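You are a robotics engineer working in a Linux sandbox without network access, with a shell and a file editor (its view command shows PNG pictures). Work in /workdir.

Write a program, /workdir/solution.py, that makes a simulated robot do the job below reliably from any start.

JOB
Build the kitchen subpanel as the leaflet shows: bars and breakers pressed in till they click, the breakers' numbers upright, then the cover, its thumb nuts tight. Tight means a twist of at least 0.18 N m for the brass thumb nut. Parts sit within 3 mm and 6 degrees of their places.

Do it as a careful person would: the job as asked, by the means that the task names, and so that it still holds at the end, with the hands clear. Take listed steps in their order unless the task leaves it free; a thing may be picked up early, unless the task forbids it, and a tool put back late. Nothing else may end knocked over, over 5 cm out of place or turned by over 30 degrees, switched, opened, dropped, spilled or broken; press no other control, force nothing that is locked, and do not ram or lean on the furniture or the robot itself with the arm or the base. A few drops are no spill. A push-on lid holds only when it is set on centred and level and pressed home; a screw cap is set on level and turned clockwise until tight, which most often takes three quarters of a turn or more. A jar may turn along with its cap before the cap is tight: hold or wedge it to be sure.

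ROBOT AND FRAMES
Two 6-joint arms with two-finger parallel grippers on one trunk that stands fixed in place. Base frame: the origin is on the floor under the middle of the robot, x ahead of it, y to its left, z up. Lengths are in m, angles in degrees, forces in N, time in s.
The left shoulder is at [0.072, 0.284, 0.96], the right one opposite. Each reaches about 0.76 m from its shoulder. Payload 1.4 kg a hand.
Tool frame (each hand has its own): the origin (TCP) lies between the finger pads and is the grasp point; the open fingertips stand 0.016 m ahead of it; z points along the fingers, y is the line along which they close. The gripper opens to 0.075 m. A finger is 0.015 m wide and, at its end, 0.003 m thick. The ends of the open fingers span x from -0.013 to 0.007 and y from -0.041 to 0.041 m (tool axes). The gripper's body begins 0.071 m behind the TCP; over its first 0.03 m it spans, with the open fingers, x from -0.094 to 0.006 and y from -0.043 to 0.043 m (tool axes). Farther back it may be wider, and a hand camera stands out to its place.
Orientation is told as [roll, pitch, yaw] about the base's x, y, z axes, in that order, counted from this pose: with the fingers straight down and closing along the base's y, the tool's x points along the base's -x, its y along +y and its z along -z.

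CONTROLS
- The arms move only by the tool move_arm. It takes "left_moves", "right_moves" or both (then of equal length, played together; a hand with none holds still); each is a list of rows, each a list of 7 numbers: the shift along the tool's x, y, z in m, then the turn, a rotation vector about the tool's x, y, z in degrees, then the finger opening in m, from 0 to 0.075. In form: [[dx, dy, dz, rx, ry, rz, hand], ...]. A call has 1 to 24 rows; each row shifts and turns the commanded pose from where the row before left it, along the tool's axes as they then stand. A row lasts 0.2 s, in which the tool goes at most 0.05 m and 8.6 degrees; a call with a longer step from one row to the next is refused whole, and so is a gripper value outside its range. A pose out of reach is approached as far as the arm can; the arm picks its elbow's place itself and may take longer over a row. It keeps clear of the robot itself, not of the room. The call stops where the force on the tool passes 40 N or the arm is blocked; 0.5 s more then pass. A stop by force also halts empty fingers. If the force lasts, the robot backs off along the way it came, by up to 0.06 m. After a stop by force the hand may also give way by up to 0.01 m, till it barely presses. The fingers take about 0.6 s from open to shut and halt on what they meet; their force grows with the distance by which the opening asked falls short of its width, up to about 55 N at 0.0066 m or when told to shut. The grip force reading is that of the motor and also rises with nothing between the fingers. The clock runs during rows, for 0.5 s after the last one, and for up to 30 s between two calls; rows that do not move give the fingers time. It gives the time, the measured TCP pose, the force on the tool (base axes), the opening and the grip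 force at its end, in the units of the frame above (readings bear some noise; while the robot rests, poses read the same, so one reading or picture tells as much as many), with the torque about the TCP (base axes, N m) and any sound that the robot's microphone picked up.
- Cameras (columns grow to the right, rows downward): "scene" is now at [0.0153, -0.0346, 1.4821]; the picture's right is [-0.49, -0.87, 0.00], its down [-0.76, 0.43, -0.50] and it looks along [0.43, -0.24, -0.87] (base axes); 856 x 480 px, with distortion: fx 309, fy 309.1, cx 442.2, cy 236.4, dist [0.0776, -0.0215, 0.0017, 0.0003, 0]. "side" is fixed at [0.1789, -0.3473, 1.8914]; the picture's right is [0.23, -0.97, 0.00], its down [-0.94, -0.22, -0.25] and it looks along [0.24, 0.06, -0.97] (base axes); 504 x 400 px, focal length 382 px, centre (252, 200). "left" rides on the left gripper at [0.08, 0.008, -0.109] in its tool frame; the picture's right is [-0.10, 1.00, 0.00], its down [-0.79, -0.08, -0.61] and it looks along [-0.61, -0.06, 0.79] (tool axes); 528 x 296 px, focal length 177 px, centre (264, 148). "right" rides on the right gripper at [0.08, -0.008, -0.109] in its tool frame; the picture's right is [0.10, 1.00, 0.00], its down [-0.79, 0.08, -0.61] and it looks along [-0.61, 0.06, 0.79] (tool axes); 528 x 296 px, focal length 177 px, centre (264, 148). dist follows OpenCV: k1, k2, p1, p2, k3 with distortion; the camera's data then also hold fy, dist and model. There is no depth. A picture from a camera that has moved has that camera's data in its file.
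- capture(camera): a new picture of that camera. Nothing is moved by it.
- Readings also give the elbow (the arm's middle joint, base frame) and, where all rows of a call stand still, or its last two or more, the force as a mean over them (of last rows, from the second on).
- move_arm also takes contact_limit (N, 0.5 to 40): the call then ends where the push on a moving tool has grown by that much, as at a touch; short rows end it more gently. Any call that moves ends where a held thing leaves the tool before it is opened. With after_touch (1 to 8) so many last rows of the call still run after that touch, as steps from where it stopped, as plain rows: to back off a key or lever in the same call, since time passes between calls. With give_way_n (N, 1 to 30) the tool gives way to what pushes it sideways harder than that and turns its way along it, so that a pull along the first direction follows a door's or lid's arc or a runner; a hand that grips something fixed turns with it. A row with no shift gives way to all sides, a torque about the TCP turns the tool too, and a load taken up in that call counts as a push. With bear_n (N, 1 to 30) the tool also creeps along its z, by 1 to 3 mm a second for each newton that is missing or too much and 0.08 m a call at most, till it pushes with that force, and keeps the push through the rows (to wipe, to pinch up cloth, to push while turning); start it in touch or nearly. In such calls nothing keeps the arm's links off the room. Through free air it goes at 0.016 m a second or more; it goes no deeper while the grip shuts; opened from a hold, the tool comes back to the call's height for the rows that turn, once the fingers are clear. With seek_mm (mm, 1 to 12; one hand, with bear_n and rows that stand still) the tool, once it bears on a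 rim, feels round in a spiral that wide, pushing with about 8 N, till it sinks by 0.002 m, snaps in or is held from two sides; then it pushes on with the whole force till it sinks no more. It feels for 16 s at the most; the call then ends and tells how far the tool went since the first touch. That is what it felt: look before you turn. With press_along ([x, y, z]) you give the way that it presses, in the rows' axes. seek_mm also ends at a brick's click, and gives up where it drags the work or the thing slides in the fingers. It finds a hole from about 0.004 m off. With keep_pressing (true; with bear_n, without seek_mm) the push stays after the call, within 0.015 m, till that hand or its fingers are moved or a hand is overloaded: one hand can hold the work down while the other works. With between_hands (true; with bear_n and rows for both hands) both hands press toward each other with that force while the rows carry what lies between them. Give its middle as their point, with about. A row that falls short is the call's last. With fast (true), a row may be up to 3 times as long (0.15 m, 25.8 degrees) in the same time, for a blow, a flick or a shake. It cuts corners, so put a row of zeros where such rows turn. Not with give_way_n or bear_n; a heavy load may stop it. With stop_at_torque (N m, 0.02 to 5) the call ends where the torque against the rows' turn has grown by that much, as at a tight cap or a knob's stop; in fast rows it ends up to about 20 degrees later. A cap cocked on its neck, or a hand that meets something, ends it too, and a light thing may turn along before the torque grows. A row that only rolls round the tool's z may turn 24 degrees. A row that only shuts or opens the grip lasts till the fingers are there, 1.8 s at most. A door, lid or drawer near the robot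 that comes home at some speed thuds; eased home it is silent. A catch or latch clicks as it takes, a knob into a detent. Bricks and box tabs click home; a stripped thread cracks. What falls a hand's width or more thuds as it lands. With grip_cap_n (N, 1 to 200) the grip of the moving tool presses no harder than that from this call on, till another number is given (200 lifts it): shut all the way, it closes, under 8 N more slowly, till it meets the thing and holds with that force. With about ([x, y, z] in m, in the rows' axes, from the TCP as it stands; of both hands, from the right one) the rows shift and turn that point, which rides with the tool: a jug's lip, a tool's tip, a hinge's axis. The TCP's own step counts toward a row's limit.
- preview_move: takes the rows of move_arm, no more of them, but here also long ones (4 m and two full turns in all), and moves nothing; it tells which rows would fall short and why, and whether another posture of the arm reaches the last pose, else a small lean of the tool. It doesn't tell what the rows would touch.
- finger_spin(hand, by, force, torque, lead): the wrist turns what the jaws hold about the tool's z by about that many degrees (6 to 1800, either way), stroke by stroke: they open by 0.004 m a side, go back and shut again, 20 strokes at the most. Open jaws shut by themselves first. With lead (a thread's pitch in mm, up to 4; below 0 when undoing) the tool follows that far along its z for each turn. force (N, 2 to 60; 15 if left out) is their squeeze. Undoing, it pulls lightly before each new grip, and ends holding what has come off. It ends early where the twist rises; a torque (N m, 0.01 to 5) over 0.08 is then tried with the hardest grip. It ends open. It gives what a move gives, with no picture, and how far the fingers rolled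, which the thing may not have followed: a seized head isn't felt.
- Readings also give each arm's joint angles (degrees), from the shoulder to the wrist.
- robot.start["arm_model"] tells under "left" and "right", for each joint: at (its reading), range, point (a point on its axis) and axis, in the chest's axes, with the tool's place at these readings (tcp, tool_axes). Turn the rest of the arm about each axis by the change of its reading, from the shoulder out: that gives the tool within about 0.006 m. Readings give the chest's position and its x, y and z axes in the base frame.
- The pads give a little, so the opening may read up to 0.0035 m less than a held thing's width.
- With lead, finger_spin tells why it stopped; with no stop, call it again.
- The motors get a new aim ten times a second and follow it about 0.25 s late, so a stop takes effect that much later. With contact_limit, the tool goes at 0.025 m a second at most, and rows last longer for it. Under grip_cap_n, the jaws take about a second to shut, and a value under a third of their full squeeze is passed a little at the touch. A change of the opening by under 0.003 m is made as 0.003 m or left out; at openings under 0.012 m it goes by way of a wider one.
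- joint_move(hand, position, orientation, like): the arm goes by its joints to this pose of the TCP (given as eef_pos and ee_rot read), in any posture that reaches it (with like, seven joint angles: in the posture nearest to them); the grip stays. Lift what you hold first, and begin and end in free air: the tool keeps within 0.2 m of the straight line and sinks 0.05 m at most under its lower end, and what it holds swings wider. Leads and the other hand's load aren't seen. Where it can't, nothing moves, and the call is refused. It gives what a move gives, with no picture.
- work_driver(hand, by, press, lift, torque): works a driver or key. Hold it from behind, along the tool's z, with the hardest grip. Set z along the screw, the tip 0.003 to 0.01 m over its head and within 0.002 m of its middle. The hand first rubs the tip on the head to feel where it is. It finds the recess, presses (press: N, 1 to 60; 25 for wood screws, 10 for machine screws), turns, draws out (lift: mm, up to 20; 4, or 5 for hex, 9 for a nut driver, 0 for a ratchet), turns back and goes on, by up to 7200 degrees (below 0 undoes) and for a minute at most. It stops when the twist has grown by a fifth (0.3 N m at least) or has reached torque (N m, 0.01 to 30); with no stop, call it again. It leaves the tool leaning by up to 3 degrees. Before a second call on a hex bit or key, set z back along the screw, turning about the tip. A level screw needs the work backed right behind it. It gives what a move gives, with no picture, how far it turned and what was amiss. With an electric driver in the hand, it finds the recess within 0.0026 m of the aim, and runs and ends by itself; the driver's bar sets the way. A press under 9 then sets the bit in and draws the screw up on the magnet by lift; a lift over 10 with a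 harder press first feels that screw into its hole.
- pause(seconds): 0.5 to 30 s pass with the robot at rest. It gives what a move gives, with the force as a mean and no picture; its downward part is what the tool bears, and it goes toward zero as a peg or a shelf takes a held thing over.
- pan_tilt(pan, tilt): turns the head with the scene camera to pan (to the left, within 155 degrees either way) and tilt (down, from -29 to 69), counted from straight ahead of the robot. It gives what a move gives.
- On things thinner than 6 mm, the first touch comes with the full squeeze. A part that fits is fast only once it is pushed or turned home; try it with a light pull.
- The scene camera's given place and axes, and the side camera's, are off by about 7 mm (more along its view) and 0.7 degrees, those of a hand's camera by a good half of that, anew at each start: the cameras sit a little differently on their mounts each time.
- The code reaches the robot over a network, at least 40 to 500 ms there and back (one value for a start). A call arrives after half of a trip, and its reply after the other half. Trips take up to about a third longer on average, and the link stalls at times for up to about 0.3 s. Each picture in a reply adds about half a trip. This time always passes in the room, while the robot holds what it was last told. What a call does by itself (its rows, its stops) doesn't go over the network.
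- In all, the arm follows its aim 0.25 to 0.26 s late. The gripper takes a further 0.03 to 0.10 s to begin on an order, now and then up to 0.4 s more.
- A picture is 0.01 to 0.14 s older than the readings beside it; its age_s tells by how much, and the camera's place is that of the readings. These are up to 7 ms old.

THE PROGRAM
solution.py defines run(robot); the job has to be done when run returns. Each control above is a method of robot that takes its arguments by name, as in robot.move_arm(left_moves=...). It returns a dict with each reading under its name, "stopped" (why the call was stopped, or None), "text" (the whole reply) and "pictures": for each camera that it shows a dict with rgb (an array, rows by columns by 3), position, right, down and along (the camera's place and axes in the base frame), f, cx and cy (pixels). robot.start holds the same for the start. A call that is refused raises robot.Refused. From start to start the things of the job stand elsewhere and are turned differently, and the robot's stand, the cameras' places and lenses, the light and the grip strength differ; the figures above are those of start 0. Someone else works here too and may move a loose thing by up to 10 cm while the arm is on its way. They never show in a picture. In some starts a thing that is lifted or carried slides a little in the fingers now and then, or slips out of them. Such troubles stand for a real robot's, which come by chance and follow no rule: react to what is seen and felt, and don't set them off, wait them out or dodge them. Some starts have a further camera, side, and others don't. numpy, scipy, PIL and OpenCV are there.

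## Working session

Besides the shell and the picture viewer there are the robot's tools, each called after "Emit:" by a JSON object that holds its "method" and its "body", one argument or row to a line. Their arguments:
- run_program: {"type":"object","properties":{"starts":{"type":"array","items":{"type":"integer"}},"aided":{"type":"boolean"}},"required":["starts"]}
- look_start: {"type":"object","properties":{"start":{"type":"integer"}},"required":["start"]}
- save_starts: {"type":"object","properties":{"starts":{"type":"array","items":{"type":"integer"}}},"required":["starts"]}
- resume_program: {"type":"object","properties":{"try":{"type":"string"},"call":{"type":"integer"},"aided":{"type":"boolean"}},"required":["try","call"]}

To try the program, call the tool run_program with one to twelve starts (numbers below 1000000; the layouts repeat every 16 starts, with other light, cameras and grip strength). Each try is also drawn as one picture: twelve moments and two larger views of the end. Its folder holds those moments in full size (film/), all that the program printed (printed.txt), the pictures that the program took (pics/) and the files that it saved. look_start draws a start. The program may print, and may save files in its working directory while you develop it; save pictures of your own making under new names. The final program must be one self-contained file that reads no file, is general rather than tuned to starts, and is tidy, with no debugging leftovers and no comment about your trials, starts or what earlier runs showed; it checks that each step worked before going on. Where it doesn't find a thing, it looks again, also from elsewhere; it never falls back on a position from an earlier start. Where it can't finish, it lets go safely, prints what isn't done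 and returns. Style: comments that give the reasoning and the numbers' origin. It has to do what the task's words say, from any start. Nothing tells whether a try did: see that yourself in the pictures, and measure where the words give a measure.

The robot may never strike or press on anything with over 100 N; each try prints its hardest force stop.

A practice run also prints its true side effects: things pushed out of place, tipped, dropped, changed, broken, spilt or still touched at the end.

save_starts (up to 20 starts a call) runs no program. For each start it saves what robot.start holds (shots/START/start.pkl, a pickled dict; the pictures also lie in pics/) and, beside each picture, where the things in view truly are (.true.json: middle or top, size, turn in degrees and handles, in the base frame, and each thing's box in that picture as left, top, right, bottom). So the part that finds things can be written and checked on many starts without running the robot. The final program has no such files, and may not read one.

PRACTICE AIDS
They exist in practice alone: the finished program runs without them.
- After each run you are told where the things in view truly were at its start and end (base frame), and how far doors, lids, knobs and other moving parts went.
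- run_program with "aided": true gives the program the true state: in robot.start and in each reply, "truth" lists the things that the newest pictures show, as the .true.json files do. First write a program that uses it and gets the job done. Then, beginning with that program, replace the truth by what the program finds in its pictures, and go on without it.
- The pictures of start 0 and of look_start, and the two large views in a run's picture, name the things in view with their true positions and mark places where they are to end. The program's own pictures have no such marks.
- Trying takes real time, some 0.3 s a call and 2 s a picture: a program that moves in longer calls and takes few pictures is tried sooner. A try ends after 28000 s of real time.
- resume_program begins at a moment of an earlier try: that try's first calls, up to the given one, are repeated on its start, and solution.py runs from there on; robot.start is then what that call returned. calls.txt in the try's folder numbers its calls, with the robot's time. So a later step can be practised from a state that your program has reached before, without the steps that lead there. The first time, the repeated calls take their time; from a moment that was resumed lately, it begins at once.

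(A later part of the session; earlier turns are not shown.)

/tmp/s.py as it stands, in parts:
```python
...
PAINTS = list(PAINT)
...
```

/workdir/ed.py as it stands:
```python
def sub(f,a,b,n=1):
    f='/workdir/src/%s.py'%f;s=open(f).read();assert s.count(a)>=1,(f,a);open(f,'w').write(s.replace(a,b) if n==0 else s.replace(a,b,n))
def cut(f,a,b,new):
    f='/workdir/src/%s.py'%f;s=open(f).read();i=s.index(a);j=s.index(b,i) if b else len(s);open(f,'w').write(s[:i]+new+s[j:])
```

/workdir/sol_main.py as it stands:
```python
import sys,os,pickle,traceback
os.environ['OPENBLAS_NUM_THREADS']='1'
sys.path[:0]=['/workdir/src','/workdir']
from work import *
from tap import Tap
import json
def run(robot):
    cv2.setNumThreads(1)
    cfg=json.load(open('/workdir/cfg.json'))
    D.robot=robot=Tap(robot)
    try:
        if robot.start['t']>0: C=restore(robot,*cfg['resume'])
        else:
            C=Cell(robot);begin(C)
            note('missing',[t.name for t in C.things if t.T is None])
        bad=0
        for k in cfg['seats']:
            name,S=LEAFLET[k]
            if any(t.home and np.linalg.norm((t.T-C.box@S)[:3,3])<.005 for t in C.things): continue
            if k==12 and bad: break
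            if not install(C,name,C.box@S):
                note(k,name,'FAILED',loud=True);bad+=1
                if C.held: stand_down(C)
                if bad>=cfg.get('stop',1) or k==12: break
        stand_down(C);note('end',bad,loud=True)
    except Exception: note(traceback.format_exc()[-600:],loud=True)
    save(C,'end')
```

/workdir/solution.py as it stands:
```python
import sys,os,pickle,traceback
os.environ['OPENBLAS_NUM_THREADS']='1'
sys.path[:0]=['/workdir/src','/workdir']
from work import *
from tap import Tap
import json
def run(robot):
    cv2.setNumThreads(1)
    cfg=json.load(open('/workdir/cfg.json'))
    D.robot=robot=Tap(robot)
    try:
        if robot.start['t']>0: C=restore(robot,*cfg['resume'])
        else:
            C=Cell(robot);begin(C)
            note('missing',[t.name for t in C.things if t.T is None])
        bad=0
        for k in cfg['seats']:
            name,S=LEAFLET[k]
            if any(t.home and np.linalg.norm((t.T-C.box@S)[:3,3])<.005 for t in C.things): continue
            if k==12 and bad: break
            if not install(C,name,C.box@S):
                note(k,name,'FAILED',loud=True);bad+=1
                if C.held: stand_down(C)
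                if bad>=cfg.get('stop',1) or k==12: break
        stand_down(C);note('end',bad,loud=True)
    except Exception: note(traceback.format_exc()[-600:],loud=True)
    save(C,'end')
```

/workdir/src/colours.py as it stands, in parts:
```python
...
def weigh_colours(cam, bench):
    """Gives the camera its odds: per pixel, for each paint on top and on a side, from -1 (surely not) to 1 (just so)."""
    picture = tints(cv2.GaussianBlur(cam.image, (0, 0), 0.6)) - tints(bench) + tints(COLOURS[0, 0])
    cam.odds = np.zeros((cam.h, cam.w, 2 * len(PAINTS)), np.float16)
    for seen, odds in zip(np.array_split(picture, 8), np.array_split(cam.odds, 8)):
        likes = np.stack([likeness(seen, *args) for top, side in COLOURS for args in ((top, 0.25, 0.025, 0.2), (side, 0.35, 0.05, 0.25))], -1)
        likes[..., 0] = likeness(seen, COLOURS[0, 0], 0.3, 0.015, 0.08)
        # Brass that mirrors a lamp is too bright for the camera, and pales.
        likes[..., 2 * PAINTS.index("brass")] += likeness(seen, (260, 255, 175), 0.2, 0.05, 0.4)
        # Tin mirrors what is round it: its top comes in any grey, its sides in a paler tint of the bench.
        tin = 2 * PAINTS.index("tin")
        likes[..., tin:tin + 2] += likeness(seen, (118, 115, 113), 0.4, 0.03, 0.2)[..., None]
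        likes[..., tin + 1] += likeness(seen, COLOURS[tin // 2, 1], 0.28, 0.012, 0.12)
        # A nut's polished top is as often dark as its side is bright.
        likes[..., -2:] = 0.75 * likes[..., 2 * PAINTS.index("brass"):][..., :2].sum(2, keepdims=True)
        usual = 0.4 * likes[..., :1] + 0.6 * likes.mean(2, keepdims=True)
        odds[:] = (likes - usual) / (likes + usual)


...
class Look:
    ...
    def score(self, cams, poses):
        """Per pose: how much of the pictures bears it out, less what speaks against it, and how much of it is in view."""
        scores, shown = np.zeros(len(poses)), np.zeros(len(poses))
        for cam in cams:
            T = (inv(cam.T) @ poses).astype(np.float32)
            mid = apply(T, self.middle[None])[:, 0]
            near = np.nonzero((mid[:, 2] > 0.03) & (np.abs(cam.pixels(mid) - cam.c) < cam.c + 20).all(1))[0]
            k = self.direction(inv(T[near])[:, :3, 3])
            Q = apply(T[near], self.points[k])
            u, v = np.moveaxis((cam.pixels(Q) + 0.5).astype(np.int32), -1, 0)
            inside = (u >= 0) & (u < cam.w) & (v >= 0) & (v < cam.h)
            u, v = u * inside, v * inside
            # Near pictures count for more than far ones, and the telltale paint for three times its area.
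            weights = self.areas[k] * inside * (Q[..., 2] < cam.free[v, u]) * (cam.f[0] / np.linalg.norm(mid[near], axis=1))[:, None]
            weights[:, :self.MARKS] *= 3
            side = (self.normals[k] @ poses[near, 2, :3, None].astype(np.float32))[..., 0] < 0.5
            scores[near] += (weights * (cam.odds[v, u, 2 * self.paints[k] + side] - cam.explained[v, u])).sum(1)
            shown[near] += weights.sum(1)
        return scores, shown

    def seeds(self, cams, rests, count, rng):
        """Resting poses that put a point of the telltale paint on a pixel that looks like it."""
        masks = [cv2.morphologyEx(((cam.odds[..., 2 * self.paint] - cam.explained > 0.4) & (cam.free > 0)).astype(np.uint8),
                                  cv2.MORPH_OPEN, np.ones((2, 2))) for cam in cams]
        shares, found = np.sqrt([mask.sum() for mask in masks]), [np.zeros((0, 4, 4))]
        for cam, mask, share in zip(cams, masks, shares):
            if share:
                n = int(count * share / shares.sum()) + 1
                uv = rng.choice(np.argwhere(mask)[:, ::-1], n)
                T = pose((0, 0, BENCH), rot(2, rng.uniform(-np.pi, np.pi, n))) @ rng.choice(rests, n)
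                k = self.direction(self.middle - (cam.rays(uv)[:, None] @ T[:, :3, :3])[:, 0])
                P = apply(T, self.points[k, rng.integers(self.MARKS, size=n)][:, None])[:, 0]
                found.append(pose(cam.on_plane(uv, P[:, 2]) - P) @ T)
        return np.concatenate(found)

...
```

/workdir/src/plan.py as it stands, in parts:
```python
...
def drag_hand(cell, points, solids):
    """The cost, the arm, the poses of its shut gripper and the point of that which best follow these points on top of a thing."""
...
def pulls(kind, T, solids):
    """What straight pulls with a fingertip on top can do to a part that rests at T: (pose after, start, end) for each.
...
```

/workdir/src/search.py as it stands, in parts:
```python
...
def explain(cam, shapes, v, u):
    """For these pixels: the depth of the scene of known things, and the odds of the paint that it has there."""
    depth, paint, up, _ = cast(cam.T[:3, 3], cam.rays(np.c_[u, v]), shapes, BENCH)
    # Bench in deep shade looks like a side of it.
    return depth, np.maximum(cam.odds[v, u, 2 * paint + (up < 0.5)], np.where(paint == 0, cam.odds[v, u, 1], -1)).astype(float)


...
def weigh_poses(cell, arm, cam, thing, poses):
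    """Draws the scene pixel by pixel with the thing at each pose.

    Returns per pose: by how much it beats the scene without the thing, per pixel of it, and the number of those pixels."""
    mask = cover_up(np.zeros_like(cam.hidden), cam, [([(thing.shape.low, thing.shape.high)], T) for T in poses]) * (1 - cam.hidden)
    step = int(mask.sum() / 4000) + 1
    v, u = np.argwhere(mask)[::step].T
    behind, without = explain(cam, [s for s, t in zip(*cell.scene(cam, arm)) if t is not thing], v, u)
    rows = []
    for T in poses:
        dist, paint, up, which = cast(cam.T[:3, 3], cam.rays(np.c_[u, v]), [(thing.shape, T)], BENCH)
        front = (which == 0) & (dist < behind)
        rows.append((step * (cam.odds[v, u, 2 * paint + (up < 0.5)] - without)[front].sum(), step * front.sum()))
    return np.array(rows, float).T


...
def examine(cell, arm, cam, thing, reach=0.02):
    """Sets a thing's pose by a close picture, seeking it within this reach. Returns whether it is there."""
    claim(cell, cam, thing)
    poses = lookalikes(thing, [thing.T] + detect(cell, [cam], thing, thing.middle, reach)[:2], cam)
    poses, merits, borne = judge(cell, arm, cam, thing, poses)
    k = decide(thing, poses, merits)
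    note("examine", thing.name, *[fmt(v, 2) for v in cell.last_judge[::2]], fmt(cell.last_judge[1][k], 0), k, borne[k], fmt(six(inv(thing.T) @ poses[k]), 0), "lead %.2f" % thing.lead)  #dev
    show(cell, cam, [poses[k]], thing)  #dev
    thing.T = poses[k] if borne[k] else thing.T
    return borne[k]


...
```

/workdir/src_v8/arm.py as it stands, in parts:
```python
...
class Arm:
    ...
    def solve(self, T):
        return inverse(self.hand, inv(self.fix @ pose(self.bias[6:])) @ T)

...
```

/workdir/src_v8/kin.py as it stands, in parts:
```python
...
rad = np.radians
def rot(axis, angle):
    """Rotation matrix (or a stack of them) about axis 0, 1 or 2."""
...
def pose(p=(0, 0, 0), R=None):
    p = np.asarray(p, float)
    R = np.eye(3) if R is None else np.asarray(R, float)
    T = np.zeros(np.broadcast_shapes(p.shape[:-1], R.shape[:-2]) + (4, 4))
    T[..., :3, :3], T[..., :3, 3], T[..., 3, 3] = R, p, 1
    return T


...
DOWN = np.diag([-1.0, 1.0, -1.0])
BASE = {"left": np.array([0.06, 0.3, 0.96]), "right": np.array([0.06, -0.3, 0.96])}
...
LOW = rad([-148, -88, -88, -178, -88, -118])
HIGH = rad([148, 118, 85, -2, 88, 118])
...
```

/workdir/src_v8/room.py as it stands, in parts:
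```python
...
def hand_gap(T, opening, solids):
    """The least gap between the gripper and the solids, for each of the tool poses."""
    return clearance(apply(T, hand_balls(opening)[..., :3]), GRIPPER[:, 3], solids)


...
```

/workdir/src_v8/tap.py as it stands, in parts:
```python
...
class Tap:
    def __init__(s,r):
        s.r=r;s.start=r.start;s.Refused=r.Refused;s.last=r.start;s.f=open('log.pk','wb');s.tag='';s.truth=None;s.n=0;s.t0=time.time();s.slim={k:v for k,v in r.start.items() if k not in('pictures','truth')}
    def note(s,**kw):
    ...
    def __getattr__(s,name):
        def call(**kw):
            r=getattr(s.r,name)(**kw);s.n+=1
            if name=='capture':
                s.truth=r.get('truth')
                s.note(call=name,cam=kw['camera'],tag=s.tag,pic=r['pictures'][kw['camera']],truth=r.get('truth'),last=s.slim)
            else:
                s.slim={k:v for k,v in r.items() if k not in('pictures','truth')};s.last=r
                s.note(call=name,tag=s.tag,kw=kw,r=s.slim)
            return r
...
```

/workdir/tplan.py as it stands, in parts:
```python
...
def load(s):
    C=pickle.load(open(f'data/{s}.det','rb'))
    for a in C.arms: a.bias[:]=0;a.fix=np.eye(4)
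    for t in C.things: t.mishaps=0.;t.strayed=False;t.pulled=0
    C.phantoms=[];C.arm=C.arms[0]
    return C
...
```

View /workdir/v/a.png

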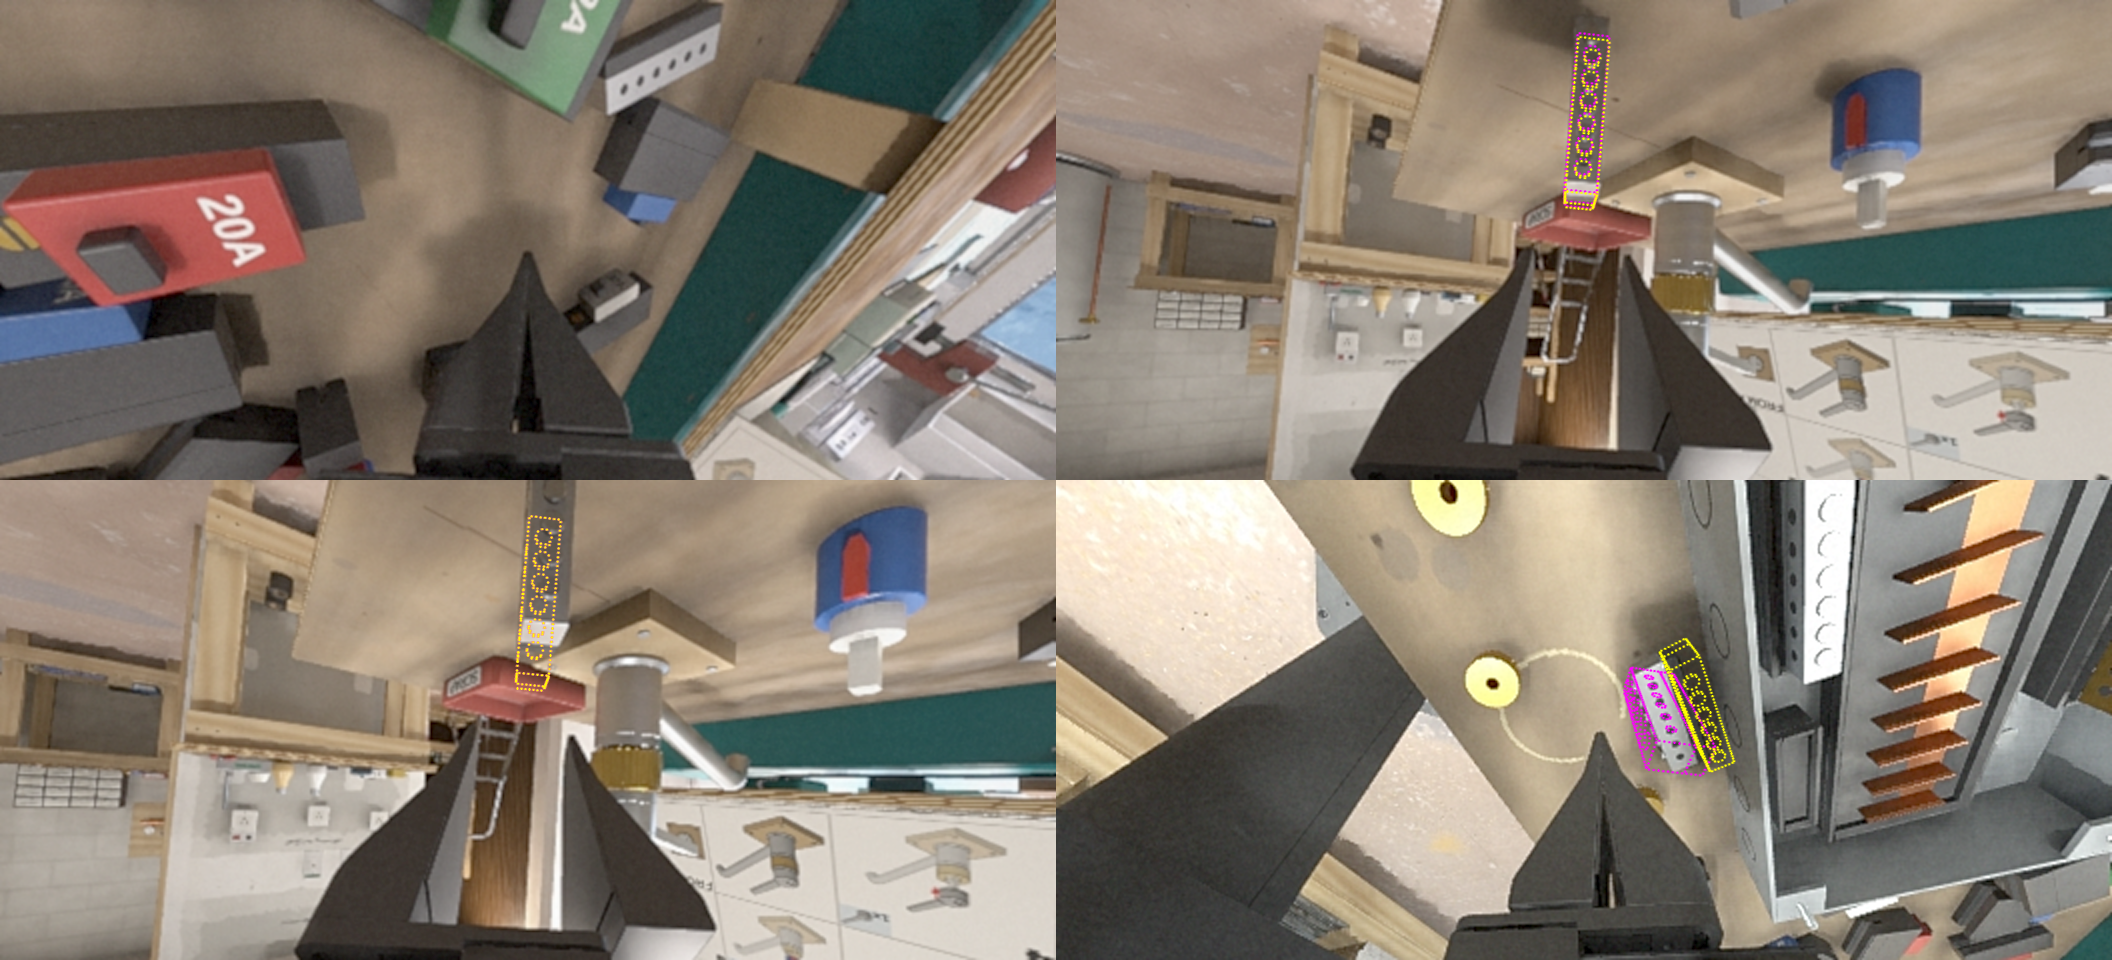

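```bash
cd /workdir; python - <<'E'
from ed import *
sub('search','thing.middle, reach)[:2], cam)','thing.middle, reach)[:4], cam)')
E
python tex.py 31:571 | cut -c1-200; for r in runs/040_* runs/027_start12; do echo $r $(wc -l < $r/calls.txt) pics $(grep -c capture $r/calls.txt) $(grep saved $r/notes.txt | tail -1 | cut -d' ' -f2,5-) $(stat -c %y $r/c/$(ls -tr $r/c | head -1) $r/notes.txt | cut -c12-19); done; ps aux --sort=-%cpu | head -5 | cut -c1-150; df -h /workdir | tail -1
```

```text
040_start31 571 [('E', '[-10 14]'), ('E', '[-15 13]'), ('S', '[-2 -0]'), ('E', '[-26 9]'), ('E', '[-5 30]'), ('U', '[-18 -2]')] [2.4628 2.441  2.321  2.2468 2.1284 1.9687]
examine neutral bar [-0.47 0.84 1.10 1.03 -0.31 -0.45 1.36 0.76] [0.29 0.34 0.75 0.37 0.27 0.33 0.55 0.65] [1433] 2 True [2 -0 7 2 90 -2] lead 0.25
runs/040_start17 1164 pics 196 t1894 cpu 312 rss 391 03:26:33 04:22:06
runs/040_start18 210 pics 36 t425 cpu 80 rss 363 03:28:00 03:35:56
runs/040_start20 542 pics 86 t942 cpu 156 rss 391 03:27:57 03:52:27
runs/040_start23 560 pics 132 t1193 cpu 263 rss 540 03:27:40 03:53:55
runs/040_start28 485 pics 85 t925 cpu 158 rss 348 03:26:05 03:48:42
runs/040_start29 303 pics 54 t683 cpu 113 rss 376 03:28:03 03:41:13
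runs/040_start30 737 pics 115 t1360 cpu 182 rss 364 03:27:36 04:02:08
runs/040_start31 640 pics 107 t1076 cpu 178 rss 362 03:27:46 03:55:50
runs/027_start12 1053 pics 172 t1452 18:11:32 18:37:18
USER       PID %CPU %MEM    VSZ   RSS TTY      STAT START   TIME COMMAND
root         1  0.5  0.3  65748 13432 ?        S<Ll 02:35   0:48 /process_api --firecracker-init --addr 0.0.0.0:2024 --max-ws-buffer-size 32768 --bloc
root      3195  0.4  0.0      0     0 ?        I    04:54   0:02 [kdamond.0]
agent     3493  0.3  0.0   5620  2936 ?        S    05:04   0:00 bash /dev/fd/3
/dev/vda        252G  4.0G   78G   5% /
```

```bash
cd /workdir; grep -n "odds\[" src/*.py | cut -c1-190; python - <<'E'
from ed import *
sub('colours','for each paint on top and on a side, from -1 (surely not) to 1 (just so)."""','for each paint on top and on a side, from -100 (surely not) to 100 (just so)."""')
sub('colours','2 * len(PAINTS)), np.float16)','2 * len(PAINTS)), np.int8)')
sub('colours','odds[:] = (likes - usual) / (likes + usual)','odds[:] = 100 * (likes - usual) / (likes + usual)')
sub('colours','(cam.odds[v, u, 2 * self.paints[k] + side] - cam.explained[v, u])','(cam.odds[v, u, 2 * self.paints[k] + side] / np.float32(100) - cam.explained[v, u])')
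sub('colours','((cam.odds[..., 2 * self.paint] - cam.explained > 0.4)','((cam.odds[..., 2 * self.paint] / 100 - cam.explained > 0.4)')
sub('search','np.where(paint == 0, cam.odds[v, u, 1], -1)).astype(float)','np.where(paint == 0, cam.odds[v, u, 1], -100)) / 100')
sub('search','(cam.odds[v, u, 2 * paint + (up < 0.5)] - without)','(cam.odds[v, u, 2 * paint + (up < 0.5)] / 100 - without)')
sub('tap',"            r=getattr(s.r,name)(**kw)","            if time.time()-s.t0>s.limit: raise TimeoutError('wall limit')\n            r=getattr(s.r,name)(**kw)")
sub('tap',"s.t0=time.time();","s.t0=time.time();s.limit=1e9;")
E
sed -i "s/    D.robot=robot=Tap(robot)/    D.robot=robot=Tap(robot);robot.limit=cfg.get('minutes',999)*60/" sol_main.py; cp sol_main.py solution.py; python tex.py 31:571 | cut -c1-200; python tdet.py 3 13; (python tplan.py 0:13 1 2 4 > o1 2>&1 &); python tplan.py 0:13 5 6 7 > o2 2>&1; sleep 15; cat o1 o2 | cut -c1-700
```

```text
src/colours.py:43:        odds[:] = (likes - usual) / (likes + usual)
src/colours.py:115:            scores[near] += (weights * (cam.odds[v, u, 2 * self.paints[k] + side] - cam.explained[v, u])).sum(1)
src/colours.py:121:        masks = [cv2.morphologyEx(((cam.odds[..., 2 * self.paint] - cam.explained > 0.4) & (cam.free > 0)).astype(np.uint8),
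src/search.py:83:    return depth, np.maximum(cam.odds[v, u, 2 * paint + (up < 0.5)], np.where(paint == 0, cam.odds[v, u, 1], -1)).astype(float)
src/search.py:137:        rows.append((step * (cam.odds[v, u, 2 * paint + (up < 0.5)] - without)[front].sum(), step * front.sum()))
040_start31 571 [('E', '[-10 14]'), ('E', '[-15 13]'), ('S', '[-2 -0]'), ('E', '[-26 9]'), ('E', '[-5 30]'), ('U', '[-18 3]')] [2.4464 2.4231 2.3094 2.2142 2.1163 1.9783]
examine neutral bar [-0.47 0.84 1.09 1.02 -0.31 -0.45 1.35 0.76] [0.29 0.34 0.75 0.36 0.27 0.33 0.55 0.65] [1433] 2 True [2 -0 7 2 90 -2] lead 0.25
3 31s ['thumb nut U d[74 -130 -1] y5'] ['thumb nut False 4 [18 195 0 0 0 75]']
13 18s ['thumb nut U d[-45 -135 -1] y-27'] []
1 16s 32 ['pull green breaker[0 90]', 'pull green breaker[0 180]']
2 10s 27 ['pull red breaker[22 -39]']
/workdir/src/devlog.py:57: RuntimeWarning: invalid value encountered in arccos
  lean=lambda T:np.degrees(np.arccos(-(T@k.tools[g])[2,2]))
4 14s 29 ['pull green breaker[15 26]', 'pull green breaker[-52 -30]', 'pull blue breaker[30 0]']
5 21s 30 ['pull blue breaker[-75 0]', 'clear blue breaker for ground bar', 'pull red breaker[-83 -143]']
6 21s 32 ['clear green breaker for ground bar', 'pull white breaker[-156 -90]', 'pull red breaker[0 -135]', 'pull blue breaker[0 -165]']
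7 11s 31 ['pull neutral bar[15 26]', 'pull neutral bar[-38 -65]', 'pull red breaker[30 0]', 'pull white breaker[0 30]']
```

```bash
cd /workdir; cat tplan.py; (python tplan.py 0:17 3 8 15 0 > o1 2>&1 &); python tplan.py 0:17 9 > o2 2>&1; sleep 20; cat o1 o2 | grep -v "Warn\|lean=" | cut -c1-700; python top.py 3 8 9
```

```text
import sys,time,os;os.environ['OPENBLAS_NUM_THREADS']='1';sys.path[:0]=['/workdir/src']
import dev,pickle
from work import *
import work
def load(s):
    C=pickle.load(open(f'data/{s}.det','rb'))
    for a in C.arms: a.bias[:]=0;a.fix=np.eye(4)
    for t in C.things: t.mishaps=0.;t.strayed=False;t.pulled=0
    C.phantoms=[];C.arm=C.arms[0]
    return C
if __name__=='__main__':
 work.note=(lambda *a,**k:print("  ",*a)) if os.environ.get("V") else lambda *a,**k:None
 lo,hi=map(int,sys.argv[1].split(':'))
 for s in (sys.argv[2:]):
    C=load(s);t0=time.time();out=[];n=0
    for k,(name,S) in enumerate(LEAFLET[:hi]):
        S=C.box@S
        for it in range(12):
            cand=[t for t in C.things if t.name==name and not t.home and t.T is not None]
            if not cand: break
            t=cand[0]
            if k<lo: break
            m=choose(C,name,S)
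            if m is None: out.append('NONE %s %s %s'%(name,restof(t.kind,t.T),fmt(apply(inv(C.box),t.middle)[:2]*1e3,0)));break
            u=m.args[1];work.note(m.func.__name__,u.name,restof(u.kind,u.T),fmt(apply(inv(C.box),u.middle)[:2]*1e3,0),desc(u,m.args[2]) if m.func is transfer else '')
            if m.func is drag: out.append('pull %s%s'%(u.name,fmt((m.args[4]-m.args[3])[:2]*1e3,0)));u.T=m.args[2];u.pulled+=1
            elif m.args[3] is None: out.append('clear %s for %s'%(u.name,name));u.T=m.args[2][0][3];n+=1
            else: t=u;n+=len(m.args[2]);break
        if cand: t.T,t.home=S,True
    print(s,'%.0fs'%(time.time()-t0),n,out,flush=True)
3 29s 36 ['NONE neutral bar S [185 6]', 'pull red breaker[26 -15]', 'pull blue breaker[-91 52]']
8 20s 33 ['NONE neutral bar S [157 -63]', 'pull red breaker[-22 39]', 'pull red breaker[15 26]']
Traceback (most recent call last):
  File "/workdir/tplan.py", line 15, in <module>
    C=load(s);t0=time.time();out=[];n=0
  File "/workdir/tplan.py", line 6, in load
    C=pickle.load(open(f'data/{s}.det','rb'))
                  ~~~~^^^^^^^^^^^^^^^^^^^^^^
FileNotFoundError: [Errno 2] No such file or directory: 'data/15.det'
9 99s 41 ['clear green breaker for ground bar', 'pull red breaker[45 78]', 'clear red breaker for ground bar', 'clear red breaker for ground bar', 'pull neutral bar[0 -165]']
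```

View /workdir/v/a.png

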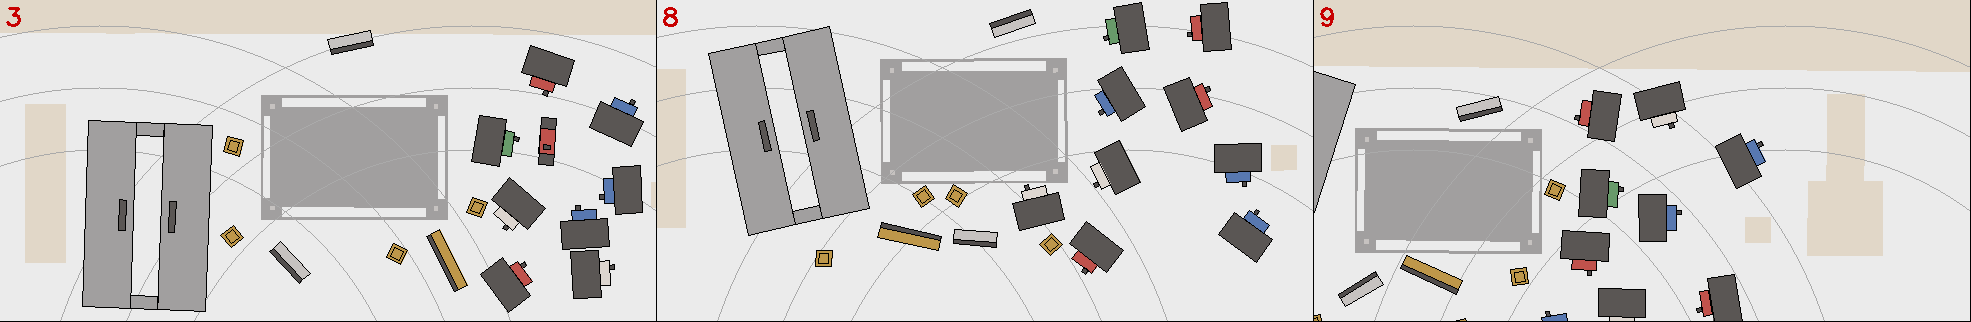

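```bash
cd /workdir; cat src/kin.py | sed -n 50,116p; cat > tfar.py <<'E'
from tplan import *
for s in sys.argv[1:]:
    C=load(s);t=max((t for t in C.things if 'neutral' in t.name),key=lambda t:t.middle[0]);print(s,t.middle,C.box[:3,3])
    solids=C.solids(t);P=pulls(t.kind,t.T,solids);starts=np.unique(np.array([p[1] for p in P]).round(4),axis=0)
    print(len(P),len(starts))
    yaws,leans,rolls=rad(np.mgrid[-45:46:5,20:71:2.5,-120:121:10].reshape(3,-1))
    for p in starts:
      for arm in C.arms:
        R=rot(2,np.arctan2(*(p-BASE[arm.hand])[1::-1])+yaws)@rot(1,-leans)@rot(2,rolls)@DOWN
        low=FINGERS[((R@FINGERS[:,:3].T)[:,2]-FINGERS[:,3]).argmin(1)];tips=low[:,:3]-low[:,3:4]*R[:,2]
        tools=pose(p-(R@tips[...,None])[...,0],R);q,sp=arm.solve(tools)
        mg=np.degrees(np.minimum(q-LOW,HIGH-q).min(-1));ok=np.nonzero((sp>0)&(mg>2)&(tips[:,2]>.01))[0]
        if not len(ok): continue
        gap=hand_gap(up(tools[ok],.003),0.,solids[1:])
        sc=np.minimum(gap*2,sp[ok]);k=ok[np.argsort(-sc)[:2]]
        print(fmt(p*1e3,0),arm.hand,[('ylr',fmt(np.degrees([yaws[i],leans[i],rolls[i]]),0),'sp%.0f mg%.0f gap%.0f'%(sp[i]*1e3,mg[i],gap[list(ok).index(i)]*1e3)) for i in k], 'dh %.1f'%drag_hand(C,p[None],solids)[0])
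E
python tfar.py 3 8
```

```text
    return pose(v[:3], expm(v[3:6]))


DOWN = np.diag([-1.0, 1.0, -1.0])
BASE = {"left": np.array([0.06, 0.3, 0.96]), "right": np.array([0.06, -0.3, 0.96])}
SHOULDER, UPPER, FORE, WRIST, HAND, CRANK = 0.02, 0.264, (0.245, 0.06), 0.074, 0.1663, 0.044
AXES = (2, 1, 1, 1, 0, 2)
LOW = rad([-148, -88, -88, -178, -88, -118])
HIGH = rad([148, 118, 85, -2, 88, 118])


def chain(hand, a):
    """Frames of the six joints and of the tool."""
    a = np.asarray(a, float)
    T, out = np.eye(4), []
    for k, p in enumerate([BASE[hand], (SHOULDER, 0, 0), (0, 0, UPPER), (FORE[0], 0, FORE[1]), (0, 0, -WRIST), (0, 0, 0)]):
        T = T @ pose(p, rot(AXES[k], a[..., k]))
        out.append(T)
    return out + [T @ pose((-CRANK, 0, -HAND), DOWN)]


def forward(hand, a):
    return chain(hand, a)[-1]


def jacobian(hand, a, point=(0, 0, 0)):
    """The shift of a point (tool frame) and the turn, in the base's axes, per radian of each joint."""
    frames = chain(hand, a)
    tip = (frames[-1][..., :3, :3] @ np.asarray(point, float)[..., None])[..., 0] + frames[-1][..., :3, 3]
    return np.stack([np.concatenate([np.cross(F[..., :3, k], tip - F[..., :3, 3]), F[..., :3, k]], -1) for F, k in zip(frames, AXES)], -1)


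def offset(A, B, point=(0, 0, 0)):
    """The shift of a point and the turn, in the base's axes, from pose A to pose B."""
    return np.r_[apply(B, point) - apply(A, point), logm(B[:3, :3] @ A[:3, :3].T)]


def inverse(hand, T):
    """Joint angles for tool poses, and the reach left over in m (below 0: out of reach)."""
    R = T[..., :3, :3] @ DOWN
    W = T[..., :3, 3] + R @ np.array([CRANK, 0, HAND]) - BASE[hand]
    a1 = np.arctan2(W[..., 1], W[..., 0])
    M = rot(2, -a1) @ R
    a5 = -np.arcsin(np.clip(M[..., 1, 2], -1, 1))
    phi = np.arctan2(M[..., 0, 2], M[..., 2, 2])
    a6 = np.arctan2(M[..., 1, 0], M[..., 1, 1])
    r = np.hypot(W[..., 0], W[..., 1]) - SHOULDER + WRIST * np.sin(phi)
    z = W[..., 2] + WRIST * np.cos(phi)
    fore, d = np.hypot(*FORE), np.hypot(r, z)
    bend = np.arccos(np.clip((d * d - UPPER ** 2 - fore ** 2) / (2 * UPPER * fore), -1, 1))
    a2 = np.arctan2(r, z) - np.arctan2(fore * np.sin(bend), UPPER + fore * np.cos(bend))
    a3 = bend - np.arctan2(*FORE)
    return np.stack([a1, a2, a3, phi - a2 - a3, a5, a6], -1), UPPER + fore - d


def tool_pose(reply, hand):
    R = Rotation.from_euler("xyz", reply[hand + "_ee_rot"], degrees=True).as_matrix() @ DOWN
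    return pose(reply[hand + "_eef_pos"], R)


def reading(reply, hand):
    """The joint angles in a reply. Angles come rounded to 0.1 degree and the place to 0.1 mm, so all are weighed together."""
    q, s = reply[hand + "_joint angles"], 1 if hand == "right" else -1
    q = rad([s * q[0], q[1], q[3] - 90, q[4] - 90, -s * (q[5] - 90), -s * q[6]])
    weights = np.repeat([rad(0.1) / 0.0001, 1], 3)
    J = jacobian(hand, q) * weights[:, None]
    return q + np.linalg.solve(J.T @ J + np.eye(6), J.T @ (offset(forward(hand, q), tool_pose(reply, hand)) * weights))
3 [ 0.7322 -0.1049  0.737 ] [ 0.547  -0.1105  0.73  ]
302 3
[727 -81 744] right [('ylr', '[0 50 -40]', 'sp4 mg26 gap1'), ('ylr', '[-5 50 -40]', 'sp6 mg30 gap-2')] dh inf
[732 -105 744] right [('ylr', '[-5 50 -40]', 'sp9 mg33 gap0'), ('ylr', '[25 42 70]', 'sp1 mg19 gap-0')] dh inf
[737 -129 744] right [('ylr', '[25 42 70]', 'sp2 mg23 gap2'), ('ylr', '[35 48 60]', 'sp3 mg25 gap1')] dh inf
8 [ 0.7623 -0.1128  0.737 ] [ 0.6053 -0.0503  0.73  ]
234 3
[754 -90 744] right [('ylr', '[-25 53 -70]', 'sp4 mg26 gap-8'), ('ylr', '[30 58 90]', 'sp13 mg8 gap-9')] dh inf
[762 -113 744] right [('ylr', '[30 63 30]', 'sp0 mg16 gap-9'), ('ylr', '[-30 63 -60]', 'sp15 mg34 gap-9')] dh inf
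[770 -136 744] right [('ylr', '[15 55 50]', 'sp0 mg15 gap-6'), ('ylr', '[10 58 40]', 'sp3 mg24 gap-7')] dh inf
```

```bash
cd /workdir; cp -r src src_v9; echo '{"seats":[0,1,2,3,4,5,6,7,8,9,10,11,12,13,14,15,16],"stop":2,"minutes":90}' > cfg.json; cp sol_main.py solution.py
```

```text
(no output)
```

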